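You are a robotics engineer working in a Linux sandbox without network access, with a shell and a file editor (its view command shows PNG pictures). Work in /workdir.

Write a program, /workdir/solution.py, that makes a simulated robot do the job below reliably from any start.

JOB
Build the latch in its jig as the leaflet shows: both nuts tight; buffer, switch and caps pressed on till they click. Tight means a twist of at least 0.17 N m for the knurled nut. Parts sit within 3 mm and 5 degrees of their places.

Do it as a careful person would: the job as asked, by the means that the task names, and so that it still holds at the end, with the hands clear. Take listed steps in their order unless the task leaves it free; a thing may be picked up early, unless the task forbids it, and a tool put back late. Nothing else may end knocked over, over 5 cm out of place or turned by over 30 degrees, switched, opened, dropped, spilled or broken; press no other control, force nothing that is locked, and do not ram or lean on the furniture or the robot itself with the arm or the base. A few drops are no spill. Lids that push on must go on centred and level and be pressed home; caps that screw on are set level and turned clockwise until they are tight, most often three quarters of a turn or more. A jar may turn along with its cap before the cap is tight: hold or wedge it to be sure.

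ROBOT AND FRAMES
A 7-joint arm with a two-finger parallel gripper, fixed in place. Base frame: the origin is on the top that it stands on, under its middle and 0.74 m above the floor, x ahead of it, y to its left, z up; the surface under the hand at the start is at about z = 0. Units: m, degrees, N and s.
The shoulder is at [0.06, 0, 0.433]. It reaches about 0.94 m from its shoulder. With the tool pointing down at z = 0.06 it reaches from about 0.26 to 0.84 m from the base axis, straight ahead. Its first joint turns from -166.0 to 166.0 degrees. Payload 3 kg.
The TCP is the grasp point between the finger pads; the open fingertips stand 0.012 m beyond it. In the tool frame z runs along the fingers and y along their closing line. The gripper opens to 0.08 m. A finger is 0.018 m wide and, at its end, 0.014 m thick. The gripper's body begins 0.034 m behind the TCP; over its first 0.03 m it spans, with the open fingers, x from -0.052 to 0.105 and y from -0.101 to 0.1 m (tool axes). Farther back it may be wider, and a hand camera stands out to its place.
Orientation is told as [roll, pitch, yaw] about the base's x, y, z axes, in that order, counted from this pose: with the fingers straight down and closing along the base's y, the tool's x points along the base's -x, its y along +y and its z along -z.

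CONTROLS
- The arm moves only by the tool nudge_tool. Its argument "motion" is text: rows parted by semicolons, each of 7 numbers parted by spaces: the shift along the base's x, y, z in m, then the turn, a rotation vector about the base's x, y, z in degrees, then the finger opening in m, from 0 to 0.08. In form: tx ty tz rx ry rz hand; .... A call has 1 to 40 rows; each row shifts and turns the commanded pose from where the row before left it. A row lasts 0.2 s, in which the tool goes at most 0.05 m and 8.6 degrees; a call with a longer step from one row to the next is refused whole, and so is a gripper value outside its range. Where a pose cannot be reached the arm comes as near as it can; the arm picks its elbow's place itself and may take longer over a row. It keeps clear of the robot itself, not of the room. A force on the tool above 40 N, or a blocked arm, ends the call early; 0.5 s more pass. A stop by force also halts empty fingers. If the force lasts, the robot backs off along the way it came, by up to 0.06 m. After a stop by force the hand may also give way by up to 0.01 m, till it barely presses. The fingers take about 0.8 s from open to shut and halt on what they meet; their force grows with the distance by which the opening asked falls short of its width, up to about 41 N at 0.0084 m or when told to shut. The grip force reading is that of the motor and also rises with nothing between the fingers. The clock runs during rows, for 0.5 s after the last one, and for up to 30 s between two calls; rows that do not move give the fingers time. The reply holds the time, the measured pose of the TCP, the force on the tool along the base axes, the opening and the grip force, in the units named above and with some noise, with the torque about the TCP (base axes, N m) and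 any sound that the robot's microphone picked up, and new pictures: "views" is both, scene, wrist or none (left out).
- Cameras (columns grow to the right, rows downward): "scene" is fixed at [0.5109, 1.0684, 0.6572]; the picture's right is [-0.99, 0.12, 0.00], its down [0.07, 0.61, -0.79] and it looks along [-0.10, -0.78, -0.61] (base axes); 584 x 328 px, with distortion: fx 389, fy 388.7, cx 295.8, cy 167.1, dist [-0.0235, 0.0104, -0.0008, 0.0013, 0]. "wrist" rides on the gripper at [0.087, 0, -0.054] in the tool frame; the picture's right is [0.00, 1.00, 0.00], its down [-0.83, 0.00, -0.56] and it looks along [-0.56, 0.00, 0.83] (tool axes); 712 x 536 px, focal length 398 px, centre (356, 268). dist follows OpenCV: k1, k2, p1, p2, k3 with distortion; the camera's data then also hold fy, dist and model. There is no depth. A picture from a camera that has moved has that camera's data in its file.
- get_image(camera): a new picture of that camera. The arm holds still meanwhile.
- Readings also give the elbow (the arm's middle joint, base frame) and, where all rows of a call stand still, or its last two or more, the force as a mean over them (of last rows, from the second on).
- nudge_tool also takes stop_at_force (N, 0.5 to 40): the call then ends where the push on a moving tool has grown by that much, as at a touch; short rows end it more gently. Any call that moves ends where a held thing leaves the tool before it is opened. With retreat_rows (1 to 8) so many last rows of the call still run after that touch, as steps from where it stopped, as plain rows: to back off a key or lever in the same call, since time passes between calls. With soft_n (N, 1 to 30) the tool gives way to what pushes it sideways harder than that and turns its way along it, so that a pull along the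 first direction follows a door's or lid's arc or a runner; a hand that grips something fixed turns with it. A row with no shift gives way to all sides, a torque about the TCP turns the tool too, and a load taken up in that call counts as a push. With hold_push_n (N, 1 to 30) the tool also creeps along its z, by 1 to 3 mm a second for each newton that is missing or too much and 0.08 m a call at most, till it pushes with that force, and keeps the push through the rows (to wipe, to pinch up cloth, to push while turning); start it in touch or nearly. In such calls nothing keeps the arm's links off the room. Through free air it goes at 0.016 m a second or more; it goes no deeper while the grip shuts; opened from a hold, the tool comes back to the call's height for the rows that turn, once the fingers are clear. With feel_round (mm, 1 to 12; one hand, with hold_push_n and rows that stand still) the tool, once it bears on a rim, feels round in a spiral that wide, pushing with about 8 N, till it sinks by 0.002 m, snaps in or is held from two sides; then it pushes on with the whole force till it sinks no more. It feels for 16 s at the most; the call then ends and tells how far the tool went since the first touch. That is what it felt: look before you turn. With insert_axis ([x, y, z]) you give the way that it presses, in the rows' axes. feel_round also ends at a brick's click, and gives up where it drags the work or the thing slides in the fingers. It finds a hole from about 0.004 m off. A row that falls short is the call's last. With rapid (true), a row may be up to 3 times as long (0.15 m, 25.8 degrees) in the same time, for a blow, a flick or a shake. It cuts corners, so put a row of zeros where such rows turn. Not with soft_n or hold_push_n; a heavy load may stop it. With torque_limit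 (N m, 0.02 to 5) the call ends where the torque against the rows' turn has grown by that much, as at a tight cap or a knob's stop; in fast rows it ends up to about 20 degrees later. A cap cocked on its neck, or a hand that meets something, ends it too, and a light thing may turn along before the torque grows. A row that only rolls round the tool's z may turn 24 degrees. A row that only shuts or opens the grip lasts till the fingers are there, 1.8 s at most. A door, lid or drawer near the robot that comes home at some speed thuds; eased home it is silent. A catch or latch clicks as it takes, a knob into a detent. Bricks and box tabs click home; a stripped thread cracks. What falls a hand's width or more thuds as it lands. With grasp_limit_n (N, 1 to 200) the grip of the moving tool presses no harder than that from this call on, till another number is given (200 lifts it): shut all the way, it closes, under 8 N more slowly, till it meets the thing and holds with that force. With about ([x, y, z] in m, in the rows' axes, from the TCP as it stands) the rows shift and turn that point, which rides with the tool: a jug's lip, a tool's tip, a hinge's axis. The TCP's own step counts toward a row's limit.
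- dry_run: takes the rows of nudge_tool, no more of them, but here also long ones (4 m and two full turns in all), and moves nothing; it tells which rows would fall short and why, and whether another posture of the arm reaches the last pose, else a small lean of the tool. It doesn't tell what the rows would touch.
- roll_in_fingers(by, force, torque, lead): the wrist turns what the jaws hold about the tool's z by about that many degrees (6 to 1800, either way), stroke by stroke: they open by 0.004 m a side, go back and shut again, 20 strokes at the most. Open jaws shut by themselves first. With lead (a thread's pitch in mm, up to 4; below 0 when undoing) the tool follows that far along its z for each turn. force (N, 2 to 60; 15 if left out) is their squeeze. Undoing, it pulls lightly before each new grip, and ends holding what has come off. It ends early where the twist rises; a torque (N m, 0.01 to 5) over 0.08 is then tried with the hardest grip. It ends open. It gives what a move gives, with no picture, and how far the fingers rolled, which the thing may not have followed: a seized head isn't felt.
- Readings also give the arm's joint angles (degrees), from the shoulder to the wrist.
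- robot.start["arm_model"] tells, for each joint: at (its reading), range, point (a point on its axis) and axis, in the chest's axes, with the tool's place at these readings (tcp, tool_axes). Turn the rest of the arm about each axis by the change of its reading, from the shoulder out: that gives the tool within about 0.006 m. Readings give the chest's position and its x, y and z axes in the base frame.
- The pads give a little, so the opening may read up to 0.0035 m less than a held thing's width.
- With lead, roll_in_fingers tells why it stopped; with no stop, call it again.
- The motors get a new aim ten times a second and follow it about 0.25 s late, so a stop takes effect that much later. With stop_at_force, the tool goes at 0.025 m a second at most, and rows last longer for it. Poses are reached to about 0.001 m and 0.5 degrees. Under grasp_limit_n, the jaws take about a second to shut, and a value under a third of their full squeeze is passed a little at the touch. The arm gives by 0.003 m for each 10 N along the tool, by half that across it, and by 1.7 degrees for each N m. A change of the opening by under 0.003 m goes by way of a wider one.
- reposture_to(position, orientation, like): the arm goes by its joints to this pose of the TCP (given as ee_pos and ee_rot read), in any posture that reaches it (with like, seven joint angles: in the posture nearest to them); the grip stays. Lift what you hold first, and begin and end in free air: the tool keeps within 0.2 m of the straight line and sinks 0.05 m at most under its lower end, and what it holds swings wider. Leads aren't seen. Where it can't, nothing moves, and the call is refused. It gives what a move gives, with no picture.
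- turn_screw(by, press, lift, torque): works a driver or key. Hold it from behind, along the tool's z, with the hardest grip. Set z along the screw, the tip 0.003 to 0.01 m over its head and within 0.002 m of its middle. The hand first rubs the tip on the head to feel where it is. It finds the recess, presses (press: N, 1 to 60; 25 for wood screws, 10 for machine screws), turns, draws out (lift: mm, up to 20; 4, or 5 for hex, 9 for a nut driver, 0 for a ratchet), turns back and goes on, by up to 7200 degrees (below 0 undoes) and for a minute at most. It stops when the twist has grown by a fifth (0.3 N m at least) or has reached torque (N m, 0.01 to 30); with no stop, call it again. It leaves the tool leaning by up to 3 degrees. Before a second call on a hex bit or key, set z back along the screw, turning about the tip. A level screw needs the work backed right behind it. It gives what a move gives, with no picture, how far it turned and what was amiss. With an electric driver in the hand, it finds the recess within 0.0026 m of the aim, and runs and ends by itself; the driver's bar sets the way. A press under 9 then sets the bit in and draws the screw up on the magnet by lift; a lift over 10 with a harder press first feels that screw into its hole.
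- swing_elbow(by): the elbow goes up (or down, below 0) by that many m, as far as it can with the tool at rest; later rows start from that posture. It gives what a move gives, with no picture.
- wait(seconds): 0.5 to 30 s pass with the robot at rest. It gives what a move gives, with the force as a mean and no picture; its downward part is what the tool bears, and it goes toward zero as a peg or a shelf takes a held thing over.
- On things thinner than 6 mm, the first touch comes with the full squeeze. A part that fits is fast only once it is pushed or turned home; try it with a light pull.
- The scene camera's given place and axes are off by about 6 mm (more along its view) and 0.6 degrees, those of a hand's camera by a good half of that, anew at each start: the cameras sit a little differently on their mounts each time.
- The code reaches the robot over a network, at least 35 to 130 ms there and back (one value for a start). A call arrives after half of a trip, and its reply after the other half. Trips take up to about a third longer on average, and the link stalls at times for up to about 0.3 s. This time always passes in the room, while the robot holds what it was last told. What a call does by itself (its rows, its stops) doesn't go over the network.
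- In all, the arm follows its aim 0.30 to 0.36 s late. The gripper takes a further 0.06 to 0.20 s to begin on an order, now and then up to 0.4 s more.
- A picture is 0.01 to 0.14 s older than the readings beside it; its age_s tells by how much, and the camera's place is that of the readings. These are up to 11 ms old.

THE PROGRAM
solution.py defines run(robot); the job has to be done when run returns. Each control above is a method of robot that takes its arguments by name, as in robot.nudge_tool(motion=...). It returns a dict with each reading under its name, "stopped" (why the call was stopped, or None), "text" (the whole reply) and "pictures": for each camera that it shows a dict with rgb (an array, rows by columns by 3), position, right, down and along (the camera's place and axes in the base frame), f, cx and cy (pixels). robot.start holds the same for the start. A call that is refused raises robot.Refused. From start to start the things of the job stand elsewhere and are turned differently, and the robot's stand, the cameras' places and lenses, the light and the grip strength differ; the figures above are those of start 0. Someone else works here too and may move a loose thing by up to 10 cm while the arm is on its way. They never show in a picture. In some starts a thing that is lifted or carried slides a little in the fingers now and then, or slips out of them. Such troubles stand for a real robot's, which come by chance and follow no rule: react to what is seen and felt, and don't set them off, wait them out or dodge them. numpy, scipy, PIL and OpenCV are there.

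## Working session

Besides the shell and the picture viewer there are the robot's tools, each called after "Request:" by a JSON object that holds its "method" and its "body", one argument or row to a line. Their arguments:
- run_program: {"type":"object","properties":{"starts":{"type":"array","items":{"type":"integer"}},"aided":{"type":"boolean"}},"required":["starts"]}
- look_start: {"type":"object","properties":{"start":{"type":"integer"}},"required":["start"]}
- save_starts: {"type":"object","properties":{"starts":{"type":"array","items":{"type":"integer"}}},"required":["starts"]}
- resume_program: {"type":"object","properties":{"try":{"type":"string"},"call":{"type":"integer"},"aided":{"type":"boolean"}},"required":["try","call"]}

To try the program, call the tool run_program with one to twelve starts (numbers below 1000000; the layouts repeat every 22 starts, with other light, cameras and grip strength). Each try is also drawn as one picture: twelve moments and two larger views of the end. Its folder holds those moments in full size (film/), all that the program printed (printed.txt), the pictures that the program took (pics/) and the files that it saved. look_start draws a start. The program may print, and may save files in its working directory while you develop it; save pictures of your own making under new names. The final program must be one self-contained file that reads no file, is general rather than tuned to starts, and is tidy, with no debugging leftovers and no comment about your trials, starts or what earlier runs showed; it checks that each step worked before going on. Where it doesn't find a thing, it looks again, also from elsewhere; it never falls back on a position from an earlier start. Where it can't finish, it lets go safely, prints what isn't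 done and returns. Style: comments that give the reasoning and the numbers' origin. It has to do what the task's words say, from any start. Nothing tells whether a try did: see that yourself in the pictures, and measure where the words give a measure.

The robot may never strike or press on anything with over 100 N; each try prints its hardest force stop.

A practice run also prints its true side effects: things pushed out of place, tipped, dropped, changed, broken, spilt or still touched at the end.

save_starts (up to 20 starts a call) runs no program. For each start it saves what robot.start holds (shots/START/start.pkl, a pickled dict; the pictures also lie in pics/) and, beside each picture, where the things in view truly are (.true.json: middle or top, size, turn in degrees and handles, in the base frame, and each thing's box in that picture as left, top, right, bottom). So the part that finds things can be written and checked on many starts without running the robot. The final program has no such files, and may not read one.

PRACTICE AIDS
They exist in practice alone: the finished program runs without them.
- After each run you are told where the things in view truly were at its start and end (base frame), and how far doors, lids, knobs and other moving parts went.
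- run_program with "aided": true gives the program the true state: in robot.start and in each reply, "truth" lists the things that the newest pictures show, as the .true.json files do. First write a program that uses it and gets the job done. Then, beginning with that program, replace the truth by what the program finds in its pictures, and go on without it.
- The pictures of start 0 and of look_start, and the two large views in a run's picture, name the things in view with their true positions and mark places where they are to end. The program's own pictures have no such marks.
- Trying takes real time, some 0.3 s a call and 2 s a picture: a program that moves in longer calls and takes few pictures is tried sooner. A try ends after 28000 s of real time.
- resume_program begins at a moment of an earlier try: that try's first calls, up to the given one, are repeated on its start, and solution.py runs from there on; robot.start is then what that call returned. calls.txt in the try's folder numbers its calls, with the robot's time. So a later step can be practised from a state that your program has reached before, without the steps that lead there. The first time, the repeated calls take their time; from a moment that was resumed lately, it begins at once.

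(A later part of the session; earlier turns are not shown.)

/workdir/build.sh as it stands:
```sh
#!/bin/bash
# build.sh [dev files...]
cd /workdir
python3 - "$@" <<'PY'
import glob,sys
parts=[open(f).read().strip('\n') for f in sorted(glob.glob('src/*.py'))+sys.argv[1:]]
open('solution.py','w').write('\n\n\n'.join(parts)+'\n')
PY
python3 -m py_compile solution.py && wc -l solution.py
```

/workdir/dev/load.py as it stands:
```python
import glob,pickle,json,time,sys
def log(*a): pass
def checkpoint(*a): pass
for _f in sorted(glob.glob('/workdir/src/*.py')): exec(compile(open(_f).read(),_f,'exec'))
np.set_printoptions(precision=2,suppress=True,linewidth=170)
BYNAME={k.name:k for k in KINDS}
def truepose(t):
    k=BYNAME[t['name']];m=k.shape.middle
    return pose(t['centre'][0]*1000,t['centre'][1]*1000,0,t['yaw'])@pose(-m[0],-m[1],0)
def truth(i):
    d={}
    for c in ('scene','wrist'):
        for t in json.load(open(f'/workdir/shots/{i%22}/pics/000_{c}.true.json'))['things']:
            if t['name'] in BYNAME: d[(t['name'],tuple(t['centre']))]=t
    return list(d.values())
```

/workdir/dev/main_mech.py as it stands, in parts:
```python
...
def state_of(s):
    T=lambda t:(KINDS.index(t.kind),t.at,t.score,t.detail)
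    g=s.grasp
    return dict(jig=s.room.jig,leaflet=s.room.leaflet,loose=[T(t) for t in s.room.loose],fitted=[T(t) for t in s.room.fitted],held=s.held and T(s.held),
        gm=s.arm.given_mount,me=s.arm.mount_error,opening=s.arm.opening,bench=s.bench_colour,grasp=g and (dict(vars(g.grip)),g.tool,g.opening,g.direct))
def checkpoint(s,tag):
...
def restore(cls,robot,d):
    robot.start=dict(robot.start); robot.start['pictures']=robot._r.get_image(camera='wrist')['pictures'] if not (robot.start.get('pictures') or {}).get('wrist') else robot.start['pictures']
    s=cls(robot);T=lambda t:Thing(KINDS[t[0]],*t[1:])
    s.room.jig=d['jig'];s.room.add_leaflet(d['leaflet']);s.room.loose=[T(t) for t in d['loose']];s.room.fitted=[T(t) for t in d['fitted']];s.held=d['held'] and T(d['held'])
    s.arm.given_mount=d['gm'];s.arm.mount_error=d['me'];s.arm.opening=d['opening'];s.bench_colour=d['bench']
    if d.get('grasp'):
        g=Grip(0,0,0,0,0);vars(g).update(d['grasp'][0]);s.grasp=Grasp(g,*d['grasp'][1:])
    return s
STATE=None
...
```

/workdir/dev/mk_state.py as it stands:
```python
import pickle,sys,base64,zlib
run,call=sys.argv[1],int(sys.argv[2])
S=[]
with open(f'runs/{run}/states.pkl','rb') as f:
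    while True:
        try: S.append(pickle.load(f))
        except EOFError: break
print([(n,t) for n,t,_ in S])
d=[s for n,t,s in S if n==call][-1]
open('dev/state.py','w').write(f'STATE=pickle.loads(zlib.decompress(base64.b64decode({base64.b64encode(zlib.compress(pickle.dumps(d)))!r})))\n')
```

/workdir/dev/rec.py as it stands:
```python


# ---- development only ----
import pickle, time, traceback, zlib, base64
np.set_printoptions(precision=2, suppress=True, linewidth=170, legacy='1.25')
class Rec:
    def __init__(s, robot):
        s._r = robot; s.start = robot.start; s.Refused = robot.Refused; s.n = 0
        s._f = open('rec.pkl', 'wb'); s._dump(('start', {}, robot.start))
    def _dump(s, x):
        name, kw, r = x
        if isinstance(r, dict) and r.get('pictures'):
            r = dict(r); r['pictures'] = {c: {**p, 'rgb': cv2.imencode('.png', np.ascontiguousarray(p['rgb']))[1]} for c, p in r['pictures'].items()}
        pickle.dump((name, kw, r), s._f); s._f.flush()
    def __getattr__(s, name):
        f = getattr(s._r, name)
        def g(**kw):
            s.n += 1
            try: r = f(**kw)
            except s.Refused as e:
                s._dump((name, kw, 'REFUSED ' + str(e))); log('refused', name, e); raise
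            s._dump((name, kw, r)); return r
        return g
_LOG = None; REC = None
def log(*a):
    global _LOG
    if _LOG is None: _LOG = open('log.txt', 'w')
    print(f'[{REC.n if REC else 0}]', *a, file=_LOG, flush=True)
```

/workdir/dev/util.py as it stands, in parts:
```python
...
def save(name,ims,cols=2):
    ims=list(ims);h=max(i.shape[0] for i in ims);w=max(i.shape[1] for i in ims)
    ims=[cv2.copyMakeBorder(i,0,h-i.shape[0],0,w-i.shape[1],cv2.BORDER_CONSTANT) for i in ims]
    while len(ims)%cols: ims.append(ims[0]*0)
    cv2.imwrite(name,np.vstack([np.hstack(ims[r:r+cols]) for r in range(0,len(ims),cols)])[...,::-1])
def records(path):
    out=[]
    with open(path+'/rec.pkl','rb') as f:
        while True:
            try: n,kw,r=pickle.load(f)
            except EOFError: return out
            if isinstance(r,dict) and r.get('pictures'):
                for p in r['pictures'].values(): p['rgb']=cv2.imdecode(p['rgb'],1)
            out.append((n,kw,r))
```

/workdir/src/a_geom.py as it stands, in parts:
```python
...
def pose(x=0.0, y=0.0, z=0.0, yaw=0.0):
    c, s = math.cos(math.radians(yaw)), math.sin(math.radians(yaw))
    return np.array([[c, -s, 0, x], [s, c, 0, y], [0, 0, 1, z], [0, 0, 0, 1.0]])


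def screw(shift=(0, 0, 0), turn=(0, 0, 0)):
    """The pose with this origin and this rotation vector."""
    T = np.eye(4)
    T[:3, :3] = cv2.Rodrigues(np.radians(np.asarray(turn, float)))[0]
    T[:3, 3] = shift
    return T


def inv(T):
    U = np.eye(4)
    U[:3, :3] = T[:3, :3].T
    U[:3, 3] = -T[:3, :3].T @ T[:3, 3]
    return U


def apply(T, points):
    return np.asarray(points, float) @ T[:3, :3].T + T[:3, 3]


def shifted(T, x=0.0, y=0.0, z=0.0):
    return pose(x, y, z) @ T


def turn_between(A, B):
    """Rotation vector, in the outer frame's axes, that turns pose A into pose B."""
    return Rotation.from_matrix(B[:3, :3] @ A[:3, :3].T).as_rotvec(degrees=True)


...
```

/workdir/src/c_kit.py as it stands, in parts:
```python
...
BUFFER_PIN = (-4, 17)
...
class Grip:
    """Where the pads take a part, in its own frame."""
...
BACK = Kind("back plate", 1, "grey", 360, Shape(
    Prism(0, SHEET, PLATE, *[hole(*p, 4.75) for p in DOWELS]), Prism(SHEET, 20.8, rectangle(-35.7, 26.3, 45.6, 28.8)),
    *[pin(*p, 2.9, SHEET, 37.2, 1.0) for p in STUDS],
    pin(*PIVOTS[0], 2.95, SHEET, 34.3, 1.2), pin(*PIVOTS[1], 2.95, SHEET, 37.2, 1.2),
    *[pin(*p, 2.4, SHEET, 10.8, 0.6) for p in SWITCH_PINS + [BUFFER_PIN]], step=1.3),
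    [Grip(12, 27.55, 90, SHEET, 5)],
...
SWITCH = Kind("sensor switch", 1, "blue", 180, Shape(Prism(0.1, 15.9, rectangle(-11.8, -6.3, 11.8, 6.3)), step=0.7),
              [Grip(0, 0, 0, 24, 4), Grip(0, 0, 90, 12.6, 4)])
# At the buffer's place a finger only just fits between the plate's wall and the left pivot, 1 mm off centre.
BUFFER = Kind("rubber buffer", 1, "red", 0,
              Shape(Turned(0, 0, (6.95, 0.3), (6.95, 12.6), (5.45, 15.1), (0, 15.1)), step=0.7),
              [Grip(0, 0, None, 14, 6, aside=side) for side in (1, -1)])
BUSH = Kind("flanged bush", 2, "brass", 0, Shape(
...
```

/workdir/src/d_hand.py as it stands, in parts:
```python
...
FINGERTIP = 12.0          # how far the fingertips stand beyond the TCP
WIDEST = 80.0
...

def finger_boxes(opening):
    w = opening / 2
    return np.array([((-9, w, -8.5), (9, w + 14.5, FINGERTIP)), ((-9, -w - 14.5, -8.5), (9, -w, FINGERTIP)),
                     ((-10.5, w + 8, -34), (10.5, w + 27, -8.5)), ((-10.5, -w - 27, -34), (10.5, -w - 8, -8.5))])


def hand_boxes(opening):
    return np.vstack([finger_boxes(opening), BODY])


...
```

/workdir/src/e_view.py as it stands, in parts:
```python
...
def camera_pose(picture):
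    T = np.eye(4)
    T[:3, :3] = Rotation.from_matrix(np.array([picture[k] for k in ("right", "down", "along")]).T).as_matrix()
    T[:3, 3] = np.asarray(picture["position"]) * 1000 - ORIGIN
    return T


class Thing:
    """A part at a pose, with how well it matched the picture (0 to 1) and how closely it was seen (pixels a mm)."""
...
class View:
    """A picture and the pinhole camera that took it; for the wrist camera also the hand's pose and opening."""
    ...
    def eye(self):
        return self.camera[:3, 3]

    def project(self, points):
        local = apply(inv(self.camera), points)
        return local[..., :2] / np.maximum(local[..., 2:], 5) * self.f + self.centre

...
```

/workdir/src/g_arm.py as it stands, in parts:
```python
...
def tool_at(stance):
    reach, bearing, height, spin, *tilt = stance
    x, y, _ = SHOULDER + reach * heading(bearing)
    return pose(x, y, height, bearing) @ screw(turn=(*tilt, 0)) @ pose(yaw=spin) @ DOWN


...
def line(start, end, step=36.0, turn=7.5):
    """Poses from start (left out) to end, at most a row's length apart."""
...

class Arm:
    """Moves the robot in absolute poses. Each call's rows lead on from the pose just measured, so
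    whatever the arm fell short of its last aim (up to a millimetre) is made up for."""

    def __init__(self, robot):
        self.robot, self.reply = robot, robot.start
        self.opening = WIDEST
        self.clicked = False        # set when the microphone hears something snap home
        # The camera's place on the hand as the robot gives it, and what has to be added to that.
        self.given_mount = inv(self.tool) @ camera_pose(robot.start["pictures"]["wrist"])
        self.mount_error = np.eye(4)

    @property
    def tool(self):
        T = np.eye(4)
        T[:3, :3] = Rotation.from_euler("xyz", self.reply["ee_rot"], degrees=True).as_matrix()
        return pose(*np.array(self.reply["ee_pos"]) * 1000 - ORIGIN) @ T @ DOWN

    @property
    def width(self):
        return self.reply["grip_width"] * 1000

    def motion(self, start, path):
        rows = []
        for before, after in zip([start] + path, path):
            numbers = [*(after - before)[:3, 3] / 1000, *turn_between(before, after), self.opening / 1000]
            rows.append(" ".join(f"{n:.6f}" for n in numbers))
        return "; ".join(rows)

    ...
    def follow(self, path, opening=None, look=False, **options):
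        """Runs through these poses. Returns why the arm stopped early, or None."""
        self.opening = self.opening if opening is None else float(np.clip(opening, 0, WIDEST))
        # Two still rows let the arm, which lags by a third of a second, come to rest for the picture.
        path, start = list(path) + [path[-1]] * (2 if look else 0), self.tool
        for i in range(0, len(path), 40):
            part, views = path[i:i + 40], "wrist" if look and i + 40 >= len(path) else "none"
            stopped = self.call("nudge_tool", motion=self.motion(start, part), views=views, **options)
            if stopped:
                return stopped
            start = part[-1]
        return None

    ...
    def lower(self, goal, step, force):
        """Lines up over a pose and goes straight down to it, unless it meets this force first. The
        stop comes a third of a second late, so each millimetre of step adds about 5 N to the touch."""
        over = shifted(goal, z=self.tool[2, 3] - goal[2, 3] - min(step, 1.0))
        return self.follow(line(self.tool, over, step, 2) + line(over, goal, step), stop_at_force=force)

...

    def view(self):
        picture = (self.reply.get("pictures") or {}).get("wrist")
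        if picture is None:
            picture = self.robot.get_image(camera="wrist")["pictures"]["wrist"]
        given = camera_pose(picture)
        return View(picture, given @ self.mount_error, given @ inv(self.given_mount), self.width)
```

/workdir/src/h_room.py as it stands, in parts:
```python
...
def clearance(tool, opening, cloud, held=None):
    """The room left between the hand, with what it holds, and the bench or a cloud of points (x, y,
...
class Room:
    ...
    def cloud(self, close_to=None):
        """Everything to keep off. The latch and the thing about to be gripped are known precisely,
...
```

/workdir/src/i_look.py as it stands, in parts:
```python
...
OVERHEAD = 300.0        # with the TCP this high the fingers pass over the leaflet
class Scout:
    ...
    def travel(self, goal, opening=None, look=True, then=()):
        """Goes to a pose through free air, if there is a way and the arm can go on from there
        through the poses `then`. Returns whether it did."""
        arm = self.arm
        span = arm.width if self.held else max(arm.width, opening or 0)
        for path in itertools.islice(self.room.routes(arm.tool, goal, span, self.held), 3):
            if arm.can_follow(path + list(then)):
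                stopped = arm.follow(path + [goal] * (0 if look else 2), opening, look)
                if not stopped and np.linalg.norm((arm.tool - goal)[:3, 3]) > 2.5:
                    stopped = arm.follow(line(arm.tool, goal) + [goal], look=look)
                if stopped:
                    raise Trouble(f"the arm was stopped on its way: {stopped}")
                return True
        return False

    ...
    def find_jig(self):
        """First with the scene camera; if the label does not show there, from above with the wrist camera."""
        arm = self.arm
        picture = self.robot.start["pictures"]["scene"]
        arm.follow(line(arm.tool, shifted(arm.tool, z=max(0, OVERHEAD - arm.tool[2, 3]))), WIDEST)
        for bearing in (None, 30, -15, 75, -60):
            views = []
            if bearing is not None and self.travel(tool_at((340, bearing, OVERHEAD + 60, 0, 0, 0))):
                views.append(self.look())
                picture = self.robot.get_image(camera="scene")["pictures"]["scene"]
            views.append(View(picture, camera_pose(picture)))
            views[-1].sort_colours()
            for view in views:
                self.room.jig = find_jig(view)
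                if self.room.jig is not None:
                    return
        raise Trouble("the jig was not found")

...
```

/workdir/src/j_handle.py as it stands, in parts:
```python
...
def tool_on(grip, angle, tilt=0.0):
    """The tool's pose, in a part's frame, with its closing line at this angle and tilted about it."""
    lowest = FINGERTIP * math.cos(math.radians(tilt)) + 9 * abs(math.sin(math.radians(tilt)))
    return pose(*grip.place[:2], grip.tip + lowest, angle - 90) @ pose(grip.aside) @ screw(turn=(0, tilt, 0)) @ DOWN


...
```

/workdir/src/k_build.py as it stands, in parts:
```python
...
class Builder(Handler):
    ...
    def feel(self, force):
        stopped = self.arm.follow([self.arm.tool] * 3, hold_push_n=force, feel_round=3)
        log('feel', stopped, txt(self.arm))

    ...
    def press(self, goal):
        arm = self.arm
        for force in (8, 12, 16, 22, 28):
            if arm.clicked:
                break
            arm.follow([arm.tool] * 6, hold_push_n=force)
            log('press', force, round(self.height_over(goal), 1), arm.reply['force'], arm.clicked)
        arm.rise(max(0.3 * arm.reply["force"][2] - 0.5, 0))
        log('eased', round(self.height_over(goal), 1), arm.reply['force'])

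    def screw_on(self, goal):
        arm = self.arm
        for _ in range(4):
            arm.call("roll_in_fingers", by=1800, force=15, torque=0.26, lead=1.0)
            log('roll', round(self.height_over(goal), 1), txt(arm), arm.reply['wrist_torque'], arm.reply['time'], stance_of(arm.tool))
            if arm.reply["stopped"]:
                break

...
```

```bash
cd /workdir; cut -c1-330 runs/015_start0/log.txt | grep -v checkpoint; cat > /tmp/d.py <<'E'
exec(open('/workdir/dev/util.py').read())
goal=pose(480,296,23,-135)@pose(*BUFFER_PIN)
room=Room();room.jig=pose(480,296,0,-135);room.fitted=[Thing(BACK,pose(480,296,20,-135)),Thing(SWITCH,pose(480,296,23,-135)@pose(-56,-17))]
c=room.cloud()
for tip in (3,6,8):
  for a in (-1,0,0.5,1,1.5,2,3):
    print(tip,a,[round(clearance(goal@tool_on(Grip(0,0,None,14,tip,aside=a),ang),17,c),2) for ang in (-6,-3,0,3,180)])
E
python3 /tmp/d.py
```

```text
[25] jig [480.75 296.63   0.  ] -135.02752453649543 [3.35 0.39 1.52] [-0.05  0.09 -0.05]
[25] [('flanged bush', [712.0, 426.0], 0.94), ('forked claw', [631.0, 275.0], 0.86), ('coil spring', [399.0, 402.0], 0.87), ('coil spring', [399.0, 403.0], 0.9), ('coil spring', [399.0, 402.0], 0.94), ('push cap', [559.0, 445.0], 0.94), ('spacer sleeve', [654.0, 428.0], 0.91), ('coil spring', [399.0, 403.0], 0.9), ('coil spring'
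[27] approach back plate False True [679.11  51.53  17.    29.58  -0.     0.  ] [(array([0., 0., 0.]), 0.91, 1.6)] [25.3, 60.0, 30.5, 88.7, -40.2, 43.0, -7.4]
[31] approach back plate False True [678.98  51.54  17.    29.55  -0.     0.  ] [(array([ 0.22,  0.24, -0.  ]), 0.81, 2.3)] [25.1, 59.6, 30.5, 89.6, -40.6, 42.5, -6.8]
[33] approach back plate True True [679.45  51.54  17.    29.83  -0.     0.  ] [(array([0., 0., 0.]), 0.81, 2.3)] [26.3, 63.0, 29.1, 87.0, -41.3, 41.3, -7.2]
[34] down None [0.64 0.14 0.8 ] [-0.1, -0.5, 0.8]
[35] shut 2.7 3.0 41.3 [0.64 0.14 0.9 ] [-0.4, 0.5, 2.4] expected [-12.03  27.79  -0.72]
[36] lifted 2.7 shift [ 0.01 -0.31  0.26] [ 0.49  0.13 -0.64] 0.83 free [ 0.03 -0.31  0.2 ] [ 0.58  0.11 -0.62] 0.83
[38] over [508.51  31.9   37.9   13.15   0.48   0.08] room 5.8 shift [0.07 0.02 0.04] [ 0.09  0.03 -0.07] 0.83 free [0.08 0.01 0.01] [ 0.13  0.02 -0.07] 0.83 [7.4, 41.4, 18.3, 126.9, -41.4, 17.3, 16.5]
[39] entry None err [-0.91 -0.61 11.9 ] [ 0.27 -0.11 -0.15] [0.7, 0.2, -3.4]
[40] seat True err [0.49 0.19 0.4 ] [-0.3  -0.11 -0.15] [0.2, 0.1, -1.5] height 0.2
[43] placed back plate [-0.36  0.36] -0.06 support 0.89 503 colour [0.98 0.89] hand said [-0.51  0.34] 76.7
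[45] approach sensor switch False True [371.28  21.67  16.    82.77  -0.    -0.  ] [(array([ 0.03, -0.09,  0.  ]), 0.94, 2.6)] [-6.4, 30.0, 14.4, 148.0, -70.0, 7.9, -28.6]
[47] approach sensor switch True True [371.27  21.66  16.    82.09  -0.    -0.  ] [(array([ 0.28, -0.08,  0.  ]), 0.94, 3.5)] [0.2, 39.5, 6.9, 140.3, -85.3, 4.2, -13.1]
[48] down None [ 0.76  0.75 -0.1 ] [-0.5, 0.1, 0.2]
[49] shut 23.1 24 40.9 [ 0.66  0.75 -0.  ] [0.9, -0.5, 0.4] expected [0.53 0.81 8.  ]
[50] lifted 23.1 shift [-0.35 -0.91 -0.  ] [-0.    0.27  0.22] 1.0 free [-0.32 -0.92 -0.03] [-0.14  0.41  0.05] 1.0
[52] over [568.03  37.82  39.    97.13  -0.04   0.09] room 3.2 shift [ 0.02 -0.03 -0.  ] [-0.01  0.17  0.17] 1.0 free [ 0.04 -0.02 -0.02] [-0.26  0.24 -0.2 ] 1.0 [0.7, 49.3, 33.9, 115.0, -52.2, 32.1, -63.0]
[52]   plate [-0.25  0.37] -0.07 0.59 642
[53] entry None err [-0.77 -1.08 11.4 ] [-0.26  0.02  0.36] [-0.6, 0.6, -0.5]
[54] heard heard: snap
[54] seat True err [-0.27  0.12  0.3 ] [ 0.09 -0.05 -0.14] [1.9, 0.5, 1.0] height 0.3
[55] eased 0.4 [0.0, 0.5, 0.8]
[58] placed sensor switch [ 0.26 -0.35] -179.93 support 0.85 137 colour [0.83 1.  ] hand said [ 0.08 -0.28] 104.0
[60] approach rubber buffer False False [761.75  44.02  18.    95.98  -0.    -0.  ] [(array([-0.31,  0.2 ,  0.  ]), 0.95, 2.6)] [23.7, 75.6, 35.4, 58.4, -41.7, 57.3, -80.6]
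[62] approach rubber buffer True False [761.67  44.05  18.    95.95   0.    -0.  ] [(array([ 0.45, -0.08, -0.  ]), 0.96, 3.4)] [26.4, 82.2, 33.8, 51.5, -41.5, 56.0, -82.1]
[63] down None [0.98 0.24 0.7 ] [0.6, -0.4, 0.2]
[64] shut 12.8 14 40.9 [0.78 0.94 0.6 ] [0.4, 0.3, 0.7] expected [-0.96  1.21 10.9 ]
[65] lifted 12.8 shift [-0.78 -1.29  0.  ] [0.01 0.06 0.  ] 0.98 free [-0.83 -1.3   0.04] [-0.05  0.13 -0.  ] 0.98
3 -1 [np.float64(-3.53), np.float64(-2.8), np.float64(-1.75), np.float64(-2.09), np.float64(-3.11)]
3 0 [np.float64(-3.61), np.float64(-3.28), np.float64(-2.46), np.float64(-1.09), np.float64(-2.46)]
3 0.5 [np.float64(-3.61), np.float64(-3.43), np.float64(-2.61), np.float64(-1.48), np.float64(-2.21)]
3 1 [np.float64(-3.77), np.float64(-3.9), np.float64(-3.11), np.float64(-1.98), np.float64(-1.75)]
3 1.5 [np.float64(-3.77), np.float64(-3.99), np.float64(-3.61), np.float64(-2.46), np.float64(-1.5)]
3 2 [np.float64(-3.77), np.float64(-3.99), np.float64(-3.7), np.float64(-2.93), np.float64(-2.0)]
3 3 [np.float64(-3.77), np.float64(-4.22), np.float64(-4.28), np.float64(-3.44), np.float64(-3.0)]
6 -1 [np.float64(-3.5), np.float64(-2.8), np.float64(-1.75), np.float64(-2.09), np.float64(-3.11)]
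6 0 [np.float64(-3.61), np.float64(-3.28), np.float64(-2.46), np.float64(-1.09), np.float64(-2.46)]
6 0.5 [np.float64(-3.61), np.float64(-3.43), np.float64(-2.61), np.float64(-1.48), np.float64(-2.21)]
6 1 [np.float64(-3.77), np.float64(-3.73), np.float64(-3.11), np.float64(-1.98), np.float64(-1.75)]
6 1.5 [np.float64(-3.77), np.float64(-3.99), np.float64(-3.61), np.float64(-2.46), np.float64(-1.5)]
6 2 [np.float64(-3.77), np.float64(-3.99), np.float64(-3.64), np.float64(-2.93), np.float64(-2.0)]
6 3 [np.float64(-3.77), np.float64(-4.22), np.float64(-4.08), np.float64(-3.44), np.float64(-3.0)]
8 -1 [np.float64(-3.41), np.float64(-2.8), np.float64(-1.75), np.float64(-2.09), np.float64(-3.11)]
8 0 [np.float64(-3.61), np.float64(-3.23), np.float64(-2.46), np.float64(-1.09), np.float64(-2.46)]
8 0.5 [np.float64(-3.61), np.float64(-3.23), np.float64(-2.61), np.float64(-1.48), np.float64(-2.18)]
8 1 [np.float64(-3.77), np.float64(-3.73), np.float64(-3.11), np.float64(-1.98), np.float64(-1.75)]
8 1.5 [np.float64(-3.77), np.float64(-3.99), np.float64(-3.61), np.float64(-2.44), np.float64(-1.5)]
8 2 [np.float64(-3.77), np.float64(-3.99), np.float64(-3.64), np.float64(-2.93), np.float64(-2.0)]
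8 3 [np.float64(-3.77), np.float64(-4.22), np.float64(-4.08), np.float64(-3.44), np.float64(-3.0)]
```

```bash
cd /workdir; cat > /tmp/e.py <<'E'
exec(open('/workdir/dev/util.py').read())
R=records('runs/015_start0');st=pickle.load(open('runs/015_start0/states.pkl','rb'))[2]
p=R[43][2]['pictures']['wrist'];g=camera_pose(p);v=View(p,g@st['me'],g@inv(st['gm']),R[43][2]['grip_width']*1000);w=v.opening/2
Z=3;img=cv2.resize(v.rgb,None,fx=Z,fy=Z,interpolation=cv2.INTER_CUBIC)
def P(*q): return tuple(np.rint((v.project(apply(v.tool,q))+0.5)*Z).astype(int))
for z in (12,4,-8.5,-14,-20,-26):
    x=9 if z>-9 else 10
    for y in (0,5,10,14,18,22,26):
        for sgn in (1,-1): cv2.circle(img,P(x,sgn*(w+y),z),2,(255,0,255) if y!=14 else (0,255,0),-1)
    cv2.putText(img,str(z),P(x,w+28,z),0,0.6,(255,255,0),1)
save('pics/m4.png',[img[350*Z:,150*Z:560*Z]],1)
def tool(r):
    T=np.eye(4);T[:3,:3]=Rotation.from_euler("xyz",r["ee_rot"],degrees=True).as_matrix();T[:3,3]=np.array(r['ee_pos'])*1000;return T
for run in ('015_start0',):
  R=records('runs/'+run);cmd=tool(R[0][2])
  for i,(n,kw,r) in enumerate(R):
    if n!='nudge_tool': continue
    rows=np.array([[float(x) for x in row.split()] for row in kw['motion'].split(';')])
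    for row in rows: cmd[:3,3]+=row[:3]*1000;cmd[:3,:3]=screw(turn=row[3:6])[:3,:3]@cmd[:3,:3]
    mv=rows[np.abs(rows[:,:6]).sum(1)>1e-6]
    if r['stopped']: cmd=tool(r);print(i,'stopped');continue
    if i>24: print(i,'err',(tool(r)-cmd)[:3,3],turn_between(cmd,tool(r)),'last',mv[-1,:3]*1000 if len(mv) else '',len(rows),len(rows)-len(mv),'saf' if 'stop_at_force' in kw else '')
E
python3 /tmp/e.py
```

```text
25 err [ 0.36 -0.52  1.04] [-0.05 -0.24  0.05] last [-17.73  -9.29  -0.01] 28 2 
27 err [0.72 0.86 1.15] [-0.09  0.06 -0.13] last [-14.42  31.2   -4.43] 29 2 
29 err [0.23 0.01 1.75] [ 0.19 -0.07  0.27] last [-13.69  -2.65  29.48] 6 2 
31 err [-0.34 -0.5   2.15] [ 0.1   0.03 -0.02] last [ 14.14   1.62 -29.65] 6 2 
33 err [-0.1  -0.46  1.25] [ 0.    0.05 -0.09] last [  0.86   0.86 -25.2 ] 3 2 
34 err [ 0.54 -0.33  2.05] [-0.09  0.06 -0.16] last [ 0.    0.   -2.95] 14 0 saf
35 err [ 0.54 -0.33  2.15] [-0.09  0.06  0.34] last  1 1 
36 err [-0.06 -0.33  2.25] [-0.21 -0.02  0.34] last [0.  0.  7.5] 6 2 
38 err [1.03 0.06 2.35] [ 0.09 -0.    0.29] last [  0.    0.  -26.1] 16 4 
39 err [ 0.12 -0.55  2.25] [ 0.36 -0.11  0.13] last [ 0.    0.   -2.62] 6 0 saf
40 stopped
41 err [0. 0. 0.] [0. 0. 0.] last  1 1 
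42 err [-0.2  0.  -0.2] [0. 0. 0.] last [0. 0. 2.] 2 0 
43 err [ 0.2 -0.3 -0.6] [0. 0. 0.] last [0.  0.  8.2] 7 2 
45 err [-0.53 -0.42  0.3 ] [-0.32  0.02  0.15] last [-12.73 -14.34  -0.21] 10 2 
47 err [-0.59 -0.45  0.1 ] [-0.1  -0.02  0.31] last [  0.38   0.02 -23.  ] 4 2 
48 err [0.17 0.31 0.  ] [-0.41  0.    0.12] last [ 0.    0.   -2.67] 8 0 saf
49 err [0.07 0.31 0.1 ] [-0.41  0.    0.12] last  1 1 
50 err [-0.23 -0.09  0.2 ] [-0.41  0.    0.02] last [ 0.  0. 10.] 5 2 
52 err [0.94 0.33 0.2 ] [-0.12 -0.26 -0.12] last [-0.   0.  -7.8] 15 4 
53 err [ 0.17 -0.75  0.6 ] [-0.38 -0.24  0.24] last [ 0.    0.   -2.84] 12 0 saf
54 stopped
55 err [0.  0.  0.1] [0. 0. 0.] last  1 1 
56 err [0. 0. 0.] [0. 0. 0.] last  1 1 
57 err [-0.3  0.1 -0.3] [0. 0. 0.] last [0. 0. 2.] 2 0 
58 err [-0.5  0.8 -0.5] [0. 0. 0.] last [0.  0.  9.7] 8 2 
60 err [-0.38 -0.04 -1.2 ] [-0.01  0.14  0.1 ] last [14.35 31.82 -3.  ] 8 2 
62 err [-0.66 -0.48 -0.6 ] [-0.02  0.28  0.2 ] last [ -0.21   0.52 -23.6 ] 4 2 
63 err [ 0.32 -0.24  0.1 ] [-0.04  0.42  0.3 ] last [ 0.    0.   -2.78] 7 0 saf
64 err [ 0.12  0.46 -0.  ] [-0.04  0.42 -0.2 ] last  1 1 
65 err [-0.28  0.06 -0.  ] [-0.04  0.42 -0.2 ] last [ 0.  0. 10.] 5 2 
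```

View /workdir/pics/m4.png

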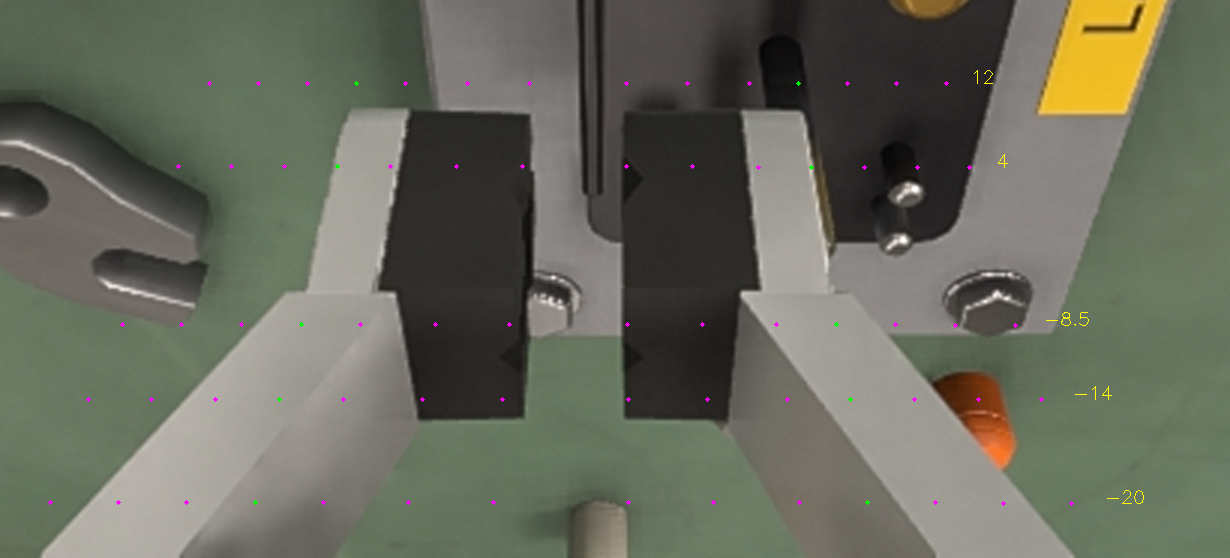

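```bash
cd /workdir; python3 dev/mk_state.py 015_start0 25
cat > dev/x3.py <<'E'
def run(robot):
    global REC
    REC = robot = Rec(robot)
    s=restore(Builder,robot,STATE);arm=s.arm
    goal=tool_at((560,35,130,90,0,0))
    s.travel(shifted(goal,z=30),look=False);arm.follow([goal]*3)
    cmd=arm.tool[:3,3].copy();T0=arm.tool
    def go(d,n=1,**o):
        nonlocal cmd
        arm.call('nudge_tool',motion=';'.join([f'{d[0]/1000} {d[1]/1000} {d[2]/1000} 0 0 0 0.08']*n),views='none',**o);cmd=cmd+np.array(d)*n
        log(d,n,'err',arm.tool[:3,3]-cmd,turn_between(T0,arm.tool))
    for i in range(3): go((0,0,0),3)
    for i in range(10): go((0,0,-2))
    for i in range(4): go((0,0,-1),3,stop_at_force=4)
    for d in ((0.3,0,0),(-0.3,0,0),(0,0.3,0),(0,-0.3,0)):
        for i in range(6): go(d)
    for d in ((0.7,0,-1),(0,0,-3),(-0.7,0,-1),(0,0,-3),(0,0.7,-1),(0,0,-3),(0,-0.7,-1),(0,0,-3),(0,0,3),(0,0,3),(0,0,-3),(0,0,-3)): go(d)
E
./build.sh dev/rec.py dev/main_mech.py dev/state.py dev/x3.py
```

```text
[(25, 'survey'), (40, 'seat back plate'), (43, 'back plate'), (54, 'seat sensor switch'), (58, 'sensor switch')]
1530 solution.py
```

Request:
{"method": "resume_program", "body": {
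  "try": "015_start0",
  "call": 25
}}

```text
start 0: the program ran to its end; ended at 99 s after 56 calls; force stops 0; side effects: none; picture: runs/016_start0/film.png
truly, at the start (base frame, m): back plate middle [0.457, 0.548, 0.019], turned -99.0 degrees; forked claw middle [0.63, 0.275, 0.005], turned 109.0 degrees; pawl middle [0.362, 0.32, 0.014], turned 72.0 degrees; flanged bush middle [0.711, 0.427, 0.01], turned 153.0 degrees; coil spring middle [0.399, 0.403, 0.004], turned 165.0 degrees; spacer sleeve middle [0.346, 0.387, 0.01], turned 52.0 degrees; flanged bush middle [0.495, 0.191, 0.01], turned -69.0 degrees; coil spring middle [0.255, 0.319, 0.004], turned 179.0 degrees; spacer sleeve middle [0.654, 0.429, 0.01], turned 69.0 degrees; cover plate middle [0.259, 0.149, 0.01], turned -121.0 degrees; release lever middle [0.263, -0.15, 0.011], turned 120.0 degrees; rubber buffer middle [0.607, 0.53, 0.008], turned 52.0 degrees; sensor switch middle [0.405, 0.137, 0.008], turned -166.0 degrees; knurled nut middle [0.442, 0.086, 0.008], turned -173.0 degrees; push cap middle [0.559, 0.445, 0.007], turned -55.0 degrees; knurled nut middle [0.388, 0.001, 0.008], turned -128.0 degrees
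truly, at the end (base frame, m): back plate middle [0.457, 0.548, 0.019], turned -99.0 degrees; forked claw middle [0.63, 0.275, 0.005], turned 109.0 degrees; pawl middle [0.362, 0.32, 0.014], turned 72.0 degrees; flanged bush middle [0.711, 0.427, 0.01], turned 153.0 degrees; coil spring middle [0.399, 0.403, 0.004], turned 165.0 degrees; spacer sleeve middle [0.346, 0.387, 0.01], turned 52.0 degrees; flanged bush middle [0.495, 0.191, 0.01], turned -69.0 degrees; coil spring middle [0.255, 0.319, 0.004], turned 179.0 degrees; spacer sleeve middle [0.654, 0.429, 0.01], turned 69.0 degrees; cover plate middle [0.259, 0.149, 0.01], turned -121.0 degrees; release lever middle [0.263, -0.15, 0.011], turned 120.0 degrees; rubber buffer middle [0.607, 0.53, 0.008], turned 52.0 degrees; sensor switch middle [0.405, 0.137, 0.008], turned -166.0 degrees; push cap middle [0.559, 0.445, 0.007], turned -55.0 degrees; knurled nut middle [0.388, 0.001, 0.008], turned -128.0 degrees; push cap middle [0.333, 0.474, 0.007], turned -152.0 degrees
```

```bash
cd /workdir; cat runs/016_start0/log.txt
```

```text
[4] (0, 0, 0) 3 err [0.  0.  0.1] [0. 0. 0.]
[5] (0, 0, 0) 3 err [0.  0.  0.1] [0. 0. 0.]
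[6] (0, 0, 0) 3 err [0.  0.1 0.1] [0. 0. 0.]
[7] (0, 0, -2) 1 err [ 0.1  0.  -0.1] [0. 0. 0.]
[8] (0, 0, -2) 1 err [ 0.9 -0.2 -0.3] [0. 0. 0.]
[9] (0, 0, -2) 1 err [ 0.9 -0.1 -0.2] [0. 0. 0.]
[10] (0, 0, -2) 1 err [ 1.1  0.  -0.3] [0. 0. 0.]
[11] (0, 0, -2) 1 err [ 0.9 -0.2 -0.3] [0. 0. 0.]
[12] (0, 0, -2) 1 err [ 0.8  0.1 -0.6] [0. 0. 0.]
[13] (0, 0, -2) 1 err [ 0.7 -0.2 -0.7] [0. 0. 0.]
[14] (0, 0, -2) 1 err [ 0.9 -0.2 -0.9] [0. 0. 0.]
[15] (0, 0, -2) 1 err [ 1.  -0.1 -0.8] [0. 0. 0.]
[16] (0, 0, -2) 1 err [0.8 0.2 0.2] [0. 0. 0.]
[17] (0, 0, -1) 3 err [ 0.8 -0.9 -0.2] [0. 0. 0.]
[18] (0, 0, -1) 3 err [ 1.1 -1.1 -0. ] [0. 0. 0.]
[19] (0, 0, -1) 3 err [ 1.2 -0.3 -0.2] [0. 0. 0.]
[20] (0, 0, -1) 3 err [ 0.9 -0.2  0.4] [0. 0. 0.]
[21] (0.3, 0, 0) 1 err [ 0.7 -0.2  0.5] [0. 0. 0.]
[22] (0.3, 0, 0) 1 err [ 0.4 -0.2  0.5] [0. 0. 0.]
[23] (0.3, 0, 0) 1 err [ 1.2 -0.5  0.1] [0. 0. 0.]
[24] (0.3, 0, 0) 1 err [ 0.9 -0.4  0.2] [0. 0. 0.]
[25] (0.3, 0, 0) 1 err [ 0.6 -0.4  0.2] [0. 0. 0.]
[26] (0.3, 0, 0) 1 err [ 0.3 -0.4  0.2] [0. 0. 0.]
[27] (-0.3, 0, 0) 1 err [ 0.6 -0.4  0.2] [0. 0. 0.]
[28] (-0.3, 0, 0) 1 err [ 0.9 -0.4  0.1] [0. 0. 0.]
[29] (-0.3, 0, 0) 1 err [ 0.2 -0.3 -0. ] [0. 0. 0.]
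[30] (-0.3, 0, 0) 1 err [ 0.6 -0.4 -0.1] [0. 0. 0.]
[31] (-0.3, 0, 0) 1 err [ 0.9 -0.4 -0.1] [0. 0. 0.]
[32] (-0.3, 0, 0) 1 err [ 1.2 -0.4 -0.1] [0. 0. 0.]
[33] (0, 0.3, 0) 1 err [ 1.2 -0.7 -0.1] [0. 0. 0.]
[34] (0, 0.3, 0) 1 err [ 1.2 -1.  -0.1] [0. 0. 0.]
[35] (0, 0.3, 0) 1 err [ 0.4 -1.2 -0. ] [0. 0. 0.]
[36] (0, 0.3, 0) 1 err [ 0.3 -0.3 -0. ] [0. 0. 0.]
[37] (0, 0.3, 0) 1 err [ 0.3 -0.7 -0. ] [0. 0. 0.]
[38] (0, 0.3, 0) 1 err [ 0.4 -1.  -0. ] [0. 0. 0.]
[39] (0, -0.3, 0) 1 err [ 0.4 -0.7 -0. ] [0. 0. 0.]
[40] (0, -0.3, 0) 1 err [ 0.3 -0.4 -0. ] [0. 0. 0.]
[41] (0, -0.3, 0) 1 err [ 0.4 -0.1 -0. ] [0. 0. 0.]
[42] (0, -0.3, 0) 1 err [ 1.1 -0.9  0.1] [0. 0. 0.]
[43] (0, -0.3, 0) 1 err [ 1.  -0.5  0.2] [0. 0. 0.]
[44] (0, -0.3, 0) 1 err [ 1.  -1.  -0.1] [0. 0. 0.]
[45] (0.7, 0, -1) 1 err [ 1.3 -1.1 -0.1] [0. 0. 0.]
[46] (0, 0, -3) 1 err [ 1.3 -1.2 -0.2] [0. 0. 0.]
[47] (-0.7, 0, -1) 1 err [ 0.8 -1.  -0.4] [0. 0. 0.]
[48] (0, 0, -3) 1 err [ 0.9 -1.   0.7] [0. 0. 0.]
[49] (0, 0.7, -1) 1 err [ 0.9 -0.7  0.6] [0. 0. 0.]
[50] (0, 0, -3) 1 err [ 0.8 -0.9  0.5] [0. 0. 0.]
[51] (0, -0.7, -1) 1 err [0.8 0.1 0.4] [0. 0. 0.]
[52] (0, 0, -3) 1 err [ 0.7 -0.9  0.3] [0. 0. 0.]
[53] (0, 0, 3) 1 err [ 0.7 -0.1  0.1] [0. 0. 0.]
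[54] (0, 0, 3) 1 err [ 1.  -0.2  0.6] [0. 0. 0.]
[55] (0, 0, -3) 1 err [ 0.7 -0.1  0.2] [0. 0. 0.]
[56] (0, 0, -3) 1 err [ 0.7 -0.9 -0. ] [0. 0. 0.]
```

```bash
cd /workdir; cat > /tmp/e.py <<'E'
exec(open('/workdir/dev/util.py').read())
R=records('runs/016_start0')
for i,(n,kw,r) in enumerate(R):
    if n=='nudge_tool': print(i,np.array(r['ee_pos'])*1000,r['ee_rot'],r['joint angles'])
E
python3 /tmp/e.py | sed -n 1,45p
```

```text
2 [518.5 321.8 160.2] [0.3, 0.2, 125.0] [-1.4, 35.2, 34.7, 122.0, -36.7, 33.7, -65.1]
3 [517.9 321.2 130.7] [0.0, -0.2, 125.0] [0.7, 38.8, 31.6, 121.1, -39.7, 30.6, -63.2]
4 [517.9 321.2 130.8] [0.0, -0.2, 125.0] [0.7, 38.8, 31.6, 121.1, -39.6, 30.7, -63.2]
5 [517.9 321.2 130.8] [0.0, -0.2, 125.0] [0.7, 38.8, 31.6, 121.1, -39.7, 30.7, -63.2]
6 [517.9 321.3 130.8] [0.0, -0.2, 125.0] [0.7, 38.8, 31.6, 121.1, -39.7, 30.6, -63.2]
7 [518.  321.2 128.6] [0.0, -0.2, 125.0] [0.8, 39.1, 31.4, 120.9, -39.8, 30.5, -63.1]
8 [518.8 321.  126.4] [0.0, -0.2, 125.0] [1.0, 39.4, 31.2, 120.7, -40.0, 30.4, -63.1]
9 [518.8 321.1 124.5] [0.0, -0.2, 125.0] [1.2, 39.7, 30.9, 120.6, -40.2, 30.2, -62.9]
10 [519.  321.2 122.4] [0.0, -0.2, 125.0] [1.3, 40.0, 30.7, 120.4, -40.4, 30.1, -62.8]
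11 [518.8 321.  120.4] [0.0, -0.2, 125.0] [1.5, 40.2, 30.5, 120.3, -40.6, 29.9, -62.7]
12 [518.7 321.3 118.1] [0.0, -0.2, 125.0] [1.7, 40.5, 30.3, 120.2, -40.8, 29.8, -62.5]
13 [518.6 321.  116. ] [0.0, -0.2, 125.0] [1.9, 40.8, 30.1, 120.1, -41.0, 29.6, -62.4]
14 [518.8 321.  113.8] [0.0, -0.2, 125.0] [2.1, 41.0, 29.8, 119.9, -41.2, 29.4, -62.3]
15 [518.9 321.1 111.9] [0.0, -0.2, 125.0] [2.2, 41.3, 29.6, 119.8, -41.3, 29.3, -62.1]
16 [518.7 321.4 110.9] [0.0, -0.2, 125.0] [2.3, 41.4, 29.5, 119.7, -41.4, 29.2, -62.1]
17 [518.7 320.3 107.5] [0.0, -0.2, 125.0] [2.5, 41.8, 29.2, 119.7, -41.7, 28.9, -61.9]
18 [519.  320.1 104.7] [0.0, -0.2, 125.0] [2.7, 42.2, 28.9, 119.5, -42.0, 28.6, -61.8]
19 [519.1 320.9 101.5] [0.0, -0.2, 125.0] [3.0, 42.6, 28.6, 119.2, -42.2, 28.5, -61.6]
20 [518.8 321.   99.1] [0.0, -0.2, 125.0] [3.3, 43.0, 28.3, 119.0, -42.4, 28.3, -61.4]
21 [518.9 321.   99.2] [0.0, -0.2, 125.0] [3.2, 43.0, 28.3, 119.0, -42.4, 28.3, -61.4]
22 [518.9 321.   99.2] [0.0, -0.2, 125.0] [3.2, 43.0, 28.3, 119.0, -42.4, 28.3, -61.4]
23 [520.  320.7  98.8] [0.0, -0.2, 125.0] [3.2, 43.1, 28.3, 118.8, -42.4, 28.4, -61.6]
24 [520.  320.8  98.9] [0.0, -0.2, 125.0] [3.2, 43.1, 28.3, 118.8, -42.4, 28.4, -61.5]
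25 [520.  320.8  98.9] [0.0, -0.2, 125.0] [3.2, 43.1, 28.3, 118.8, -42.4, 28.4, -61.5]
26 [520.  320.8  98.9] [0.0, -0.2, 125.0] [3.2, 43.1, 28.3, 118.8, -42.4, 28.4, -61.5]
27 [520.  320.8  98.9] [0.0, -0.2, 125.0] [3.2, 43.1, 28.3, 118.8, -42.4, 28.4, -61.5]
28 [520.  320.8  98.8] [0.0, -0.2, 125.0] [3.2, 43.1, 28.3, 118.8, -42.4, 28.4, -61.5]
29 [519.  320.9  98.7] [0.0, -0.2, 125.0] [3.3, 43.0, 28.3, 119.0, -42.4, 28.3, -61.4]
30 [519.1 320.8  98.6] [0.0, -0.2, 125.0] [3.3, 43.0, 28.3, 118.9, -42.4, 28.3, -61.4]
31 [519.1 320.8  98.6] [0.0, -0.2, 125.0] [3.3, 43.0, 28.3, 118.9, -42.4, 28.3, -61.4]
32 [519.1 320.8  98.6] [0.0, -0.2, 125.0] [3.3, 43.0, 28.3, 118.9, -42.4, 28.3, -61.4]
33 [519.1 320.8  98.6] [0.0, -0.2, 125.0] [3.3, 43.0, 28.3, 118.9, -42.4, 28.3, -61.4]
34 [519.1 320.8  98.6] [0.0, -0.2, 125.0] [3.3, 43.0, 28.3, 118.9, -42.4, 28.3, -61.4]
35 [518.3 320.9  98.7] [0.0, -0.2, 125.0] [3.3, 42.9, 28.2, 119.1, -42.5, 28.2, -61.3]
36 [518.2 322.1  98.7] [0.0, -0.2, 125.0] [3.4, 43.0, 28.3, 118.9, -42.4, 28.3, -61.3]
37 [518.2 322.   98.7] [0.0, -0.2, 125.0] [3.4, 43.0, 28.3, 118.9, -42.4, 28.3, -61.3]
38 [518.3 322.   98.7] [0.0, -0.2, 125.0] [3.4, 43.0, 28.3, 118.9, -42.4, 28.3, -61.3]
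39 [518.3 322.   98.7] [0.0, -0.2, 125.0] [3.4, 43.0, 28.3, 118.9, -42.4, 28.3, -61.3]
40 [518.2 322.   98.7] [0.0, -0.2, 125.0] [3.4, 43.0, 28.3, 118.9, -42.4, 28.3, -61.3]
41 [518.3 322.   98.7] [0.0, -0.2, 125.0] [3.4, 43.0, 28.3, 118.9, -42.4, 28.3, -61.3]
42 [519.  320.9  98.8] [0.0, -0.2, 125.0] [3.3, 43.0, 28.3, 118.9, -42.4, 28.3, -61.4]
43 [518.9 321.   98.9] [0.0, -0.2, 125.0] [3.3, 43.0, 28.3, 118.9, -42.4, 28.3, -61.4]
44 [518.9 320.2  98.6] [0.0, -0.2, 125.0] [3.2, 43.0, 28.2, 119.1, -42.5, 28.2, -61.4]
45 [519.9 320.1  97.6] [0.0, -0.2, 125.0] [3.3, 43.2, 28.1, 118.8, -42.5, 28.2, -61.5]
46 [519.9 320.   94.5] [0.0, -0.2, 125.0] [3.5, 43.6, 27.8, 118.6, -42.8, 28.0, -61.3]
```

```bash
cd /workdir; cat > dev/ed.py <<'E'
def sub(f,a,b,n=1):
    f='/workdir/src/'+f if '/' not in f else f
    s=open(f).read(); assert s.count(a)>=1,(f,a); open(f,'w').write(s.replace(a,b) if n==0 else s.replace(a,b,n))
def between(f,a,b,new):
    f='/workdir/src/'+f if '/' not in f else f
    s=open(f).read(); i=s.index(a); j=s.index(b,i) if b else len(s); open(f,'w').write(s[:i]+new+s[j:])
E
python3 - <<'E'
exec(open('/workdir/dev/ed.py').read())
between('d_hand.py','def finger_boxes','def hand_boxes','''# A finger is a tip block and a bar that slants outward from it: (inner y, outer y, upper z, lower z).
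FINGER = [(0, 14.3, -6, FINGERTIP), (8, 18, -11, -6), (11, 21, -16, -11), (14, 26, -24, -16), (18, 30, -34, -24)]


def finger_boxes(opening):
    w = opening / 2
    return np.array([((-9, min(side * (w + a), side * (w + b)), top), (9, max(side * (w + a), side * (w + b)), bottom))
                     for a, b, top, bottom in FINGER for side in (1, -1)])


''')
sub('d_hand.py',"\n\n\n# A finger is a tip","\n# A finger is a tip")
sub('c_kit.py',"left pivot, 1 mm off centre.","left pivot, off centre.")
sub('c_kit.py',"for side in (1, -1)","for side in (1.6, -1.6)")
between('g_arm.py','class Arm:','    @property','''class Arm:
    """Moves the robot in absolute poses. Rows add to the pose last commanded, not to the one
    reached, so that pose (aim) is kept track of here. The arm comes to rest on whole millimetres;
    aims are rounded likewise, since one halfway between would send it to either side."""

    def __init__(self, robot):
        self.robot, self.reply = robot, robot.start
        self.aim, self.opening = self.tool, WIDEST
        self.clicked = False        # set when the microphone hears something snap home
        # The camera's place on the hand as the robot gives it, and what has to be added to that.
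        self.given_mount = inv(self.tool) @ camera_pose(robot.start["pictures"]["wrist"])
        self.mount_error = np.eye(4)

''')
between('g_arm.py','    def motion','    def view','''    def motion(self, path):
        rows = []
        for before, after in zip([self.aim] + path, path):
            numbers = [*(after - before)[:3, 3] / 1000, *turn_between(before, after), self.opening / 1000]
            rows.append(" ".join(f"{n:.6f}" for n in numbers))
        return "; ".join(rows)

    def call(self, control, **arguments):
        """Returns why the robot stopped early, or None."""
        self.reply = getattr(self.robot, control)(**arguments)
        heard = " ".join(row for row in self.reply["text"].splitlines() if row.startswith("heard"))
        self.clicked |= "snap" in heard or "click" in heard
        log('heard', heard) if heard else None
        return self.reply["stopped"]

    def follow(self, path, opening=None, look=False, **options):
        """Runs through these poses. Returns why the arm stopped early, or None."""
        self.opening = self.opening if opening is None else float(np.clip(opening, 0, WIDEST))
        # Two still rows let the arm, which lags by a third of a second, come to rest for the picture.
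        path = [shifted(tool, *(np.rint(tool[:2, 3]) - tool[:2, 3])) for tool in path + [path[-1]] * (2 if look else 0)]
        for i in range(0, len(path), 40):
            part, views = path[i:i + 40], "wrist" if look and i + 40 >= len(path) else "none"
            stopped = self.call("nudge_tool", motion=self.motion(part), views=views, **options)
            self.aim = part[-1]
            if stopped:
                nearest = min(part, key=lambda tool: np.abs((tool - self.tool) * (50, 50, 50, 1)).sum())
                self.aim = self.tool if "measured" in stopped else nearest
                break
        self.aim = shifted(self.aim, *np.rint((self.tool - self.aim)[:3, 3]))
        return stopped

    def set_fingers(self, opening, **options):
        return self.follow([self.aim], opening, **options)

    def rise(self, by, step=10.0, look=False):
        return self.follow(line(self.aim, shifted(self.aim, z=by), step), look=look)

    def lower(self, goal, step, force):
        """Lines up over a pose and goes straight down to it, unless it meets this force first. The
        stop comes a third of a second late, so each millimetre of step adds about 5 N to the touch."""
        goal = shifted(goal, *(self.aim - self.tool)[:3, 3])
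        over = shifted(goal, z=self.aim[2, 3] - goal[2, 3] - 1)
        return self.follow(line(self.aim, over, step, 2) + line(over, goal, step), stop_at_force=force)

    def can_follow(self, path):
        path = path[::-math.ceil(len(path) / 40)][::-1]
        try:
            return "fall short" not in self.robot.dry_run(motion=self.motion(path))["text"]
        except self.robot.Refused:
            return False

''')
sub('i_look.py','arm.tool, goal','arm.aim, goal',0)
sub('i_look.py','line(arm.tool, shifted(arm.tool, z=max(0, OVERHEAD - arm.tool[2, 3])))','line(arm.aim, shifted(arm.aim, z=max(0, OVERHEAD - arm.aim[2, 3])))')
sub('k_build.py','[self.arm.tool] * 3','[self.arm.aim] * 3')
sub('k_build.py','[arm.tool] * 6','[arm.aim] * 6')
sub('k_build.py',"            log('roll'","            arm.aim = arm.tool\n            log('roll'")
sub('/workdir/dev/main_mech.py',"opening=s.arm.opening,","aim=s.arm.aim,opening=s.arm.opening,")
sub('/workdir/dev/main_mech.py',"s.arm.opening=d['opening'];","s.arm.opening=d['opening'];s.arm.aim=d.get('aim',s.arm.aim);")
E
grep -n "arm.tool" src/i_look.py; sed -i 's/for a in (-1,0,0.5,1,1.5,2,3)/for a in (0,1,1.6,2,3)/; s/for tip in (3,6,8)/for tip in (6,)/' /tmp/d.py; python3 /tmp/d.py; ./build.sh dev/rec.py dev/main_mech.py
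```

```text
24:                if not stopped and np.linalg.norm((arm.tool - goal)[:3, 3]) > 2.5:
111:        if stance_of(self.arm.tool)[3] > 45:
155:            effort = np.abs(stances - stance_of(self.arm.tool)) @ (0.2, 2, 0, 1, 1, 1)
6 0 [np.float64(-2.08), np.float64(-1.1), np.float64(-0.05), np.float64(-1.09), np.float64(-0.05)]
6 1 [np.float64(-1.22), np.float64(-0.5), np.float64(-0.5), np.float64(-0.16), np.float64(-1.0)]
6 1.6 [np.float64(-0.62), np.float64(-0.5), np.float64(-0.5), np.float64(-0.12), np.float64(-1.6)]
6 2 [np.float64(-0.5), np.float64(-0.5), np.float64(-0.5), np.float64(-0.52), np.float64(-2.0)]
6 3 [np.float64(-0.5), np.float64(-0.5), np.float64(-0.5), np.float64(-1.52), np.float64(-3.0)]
1517 solution.py
```

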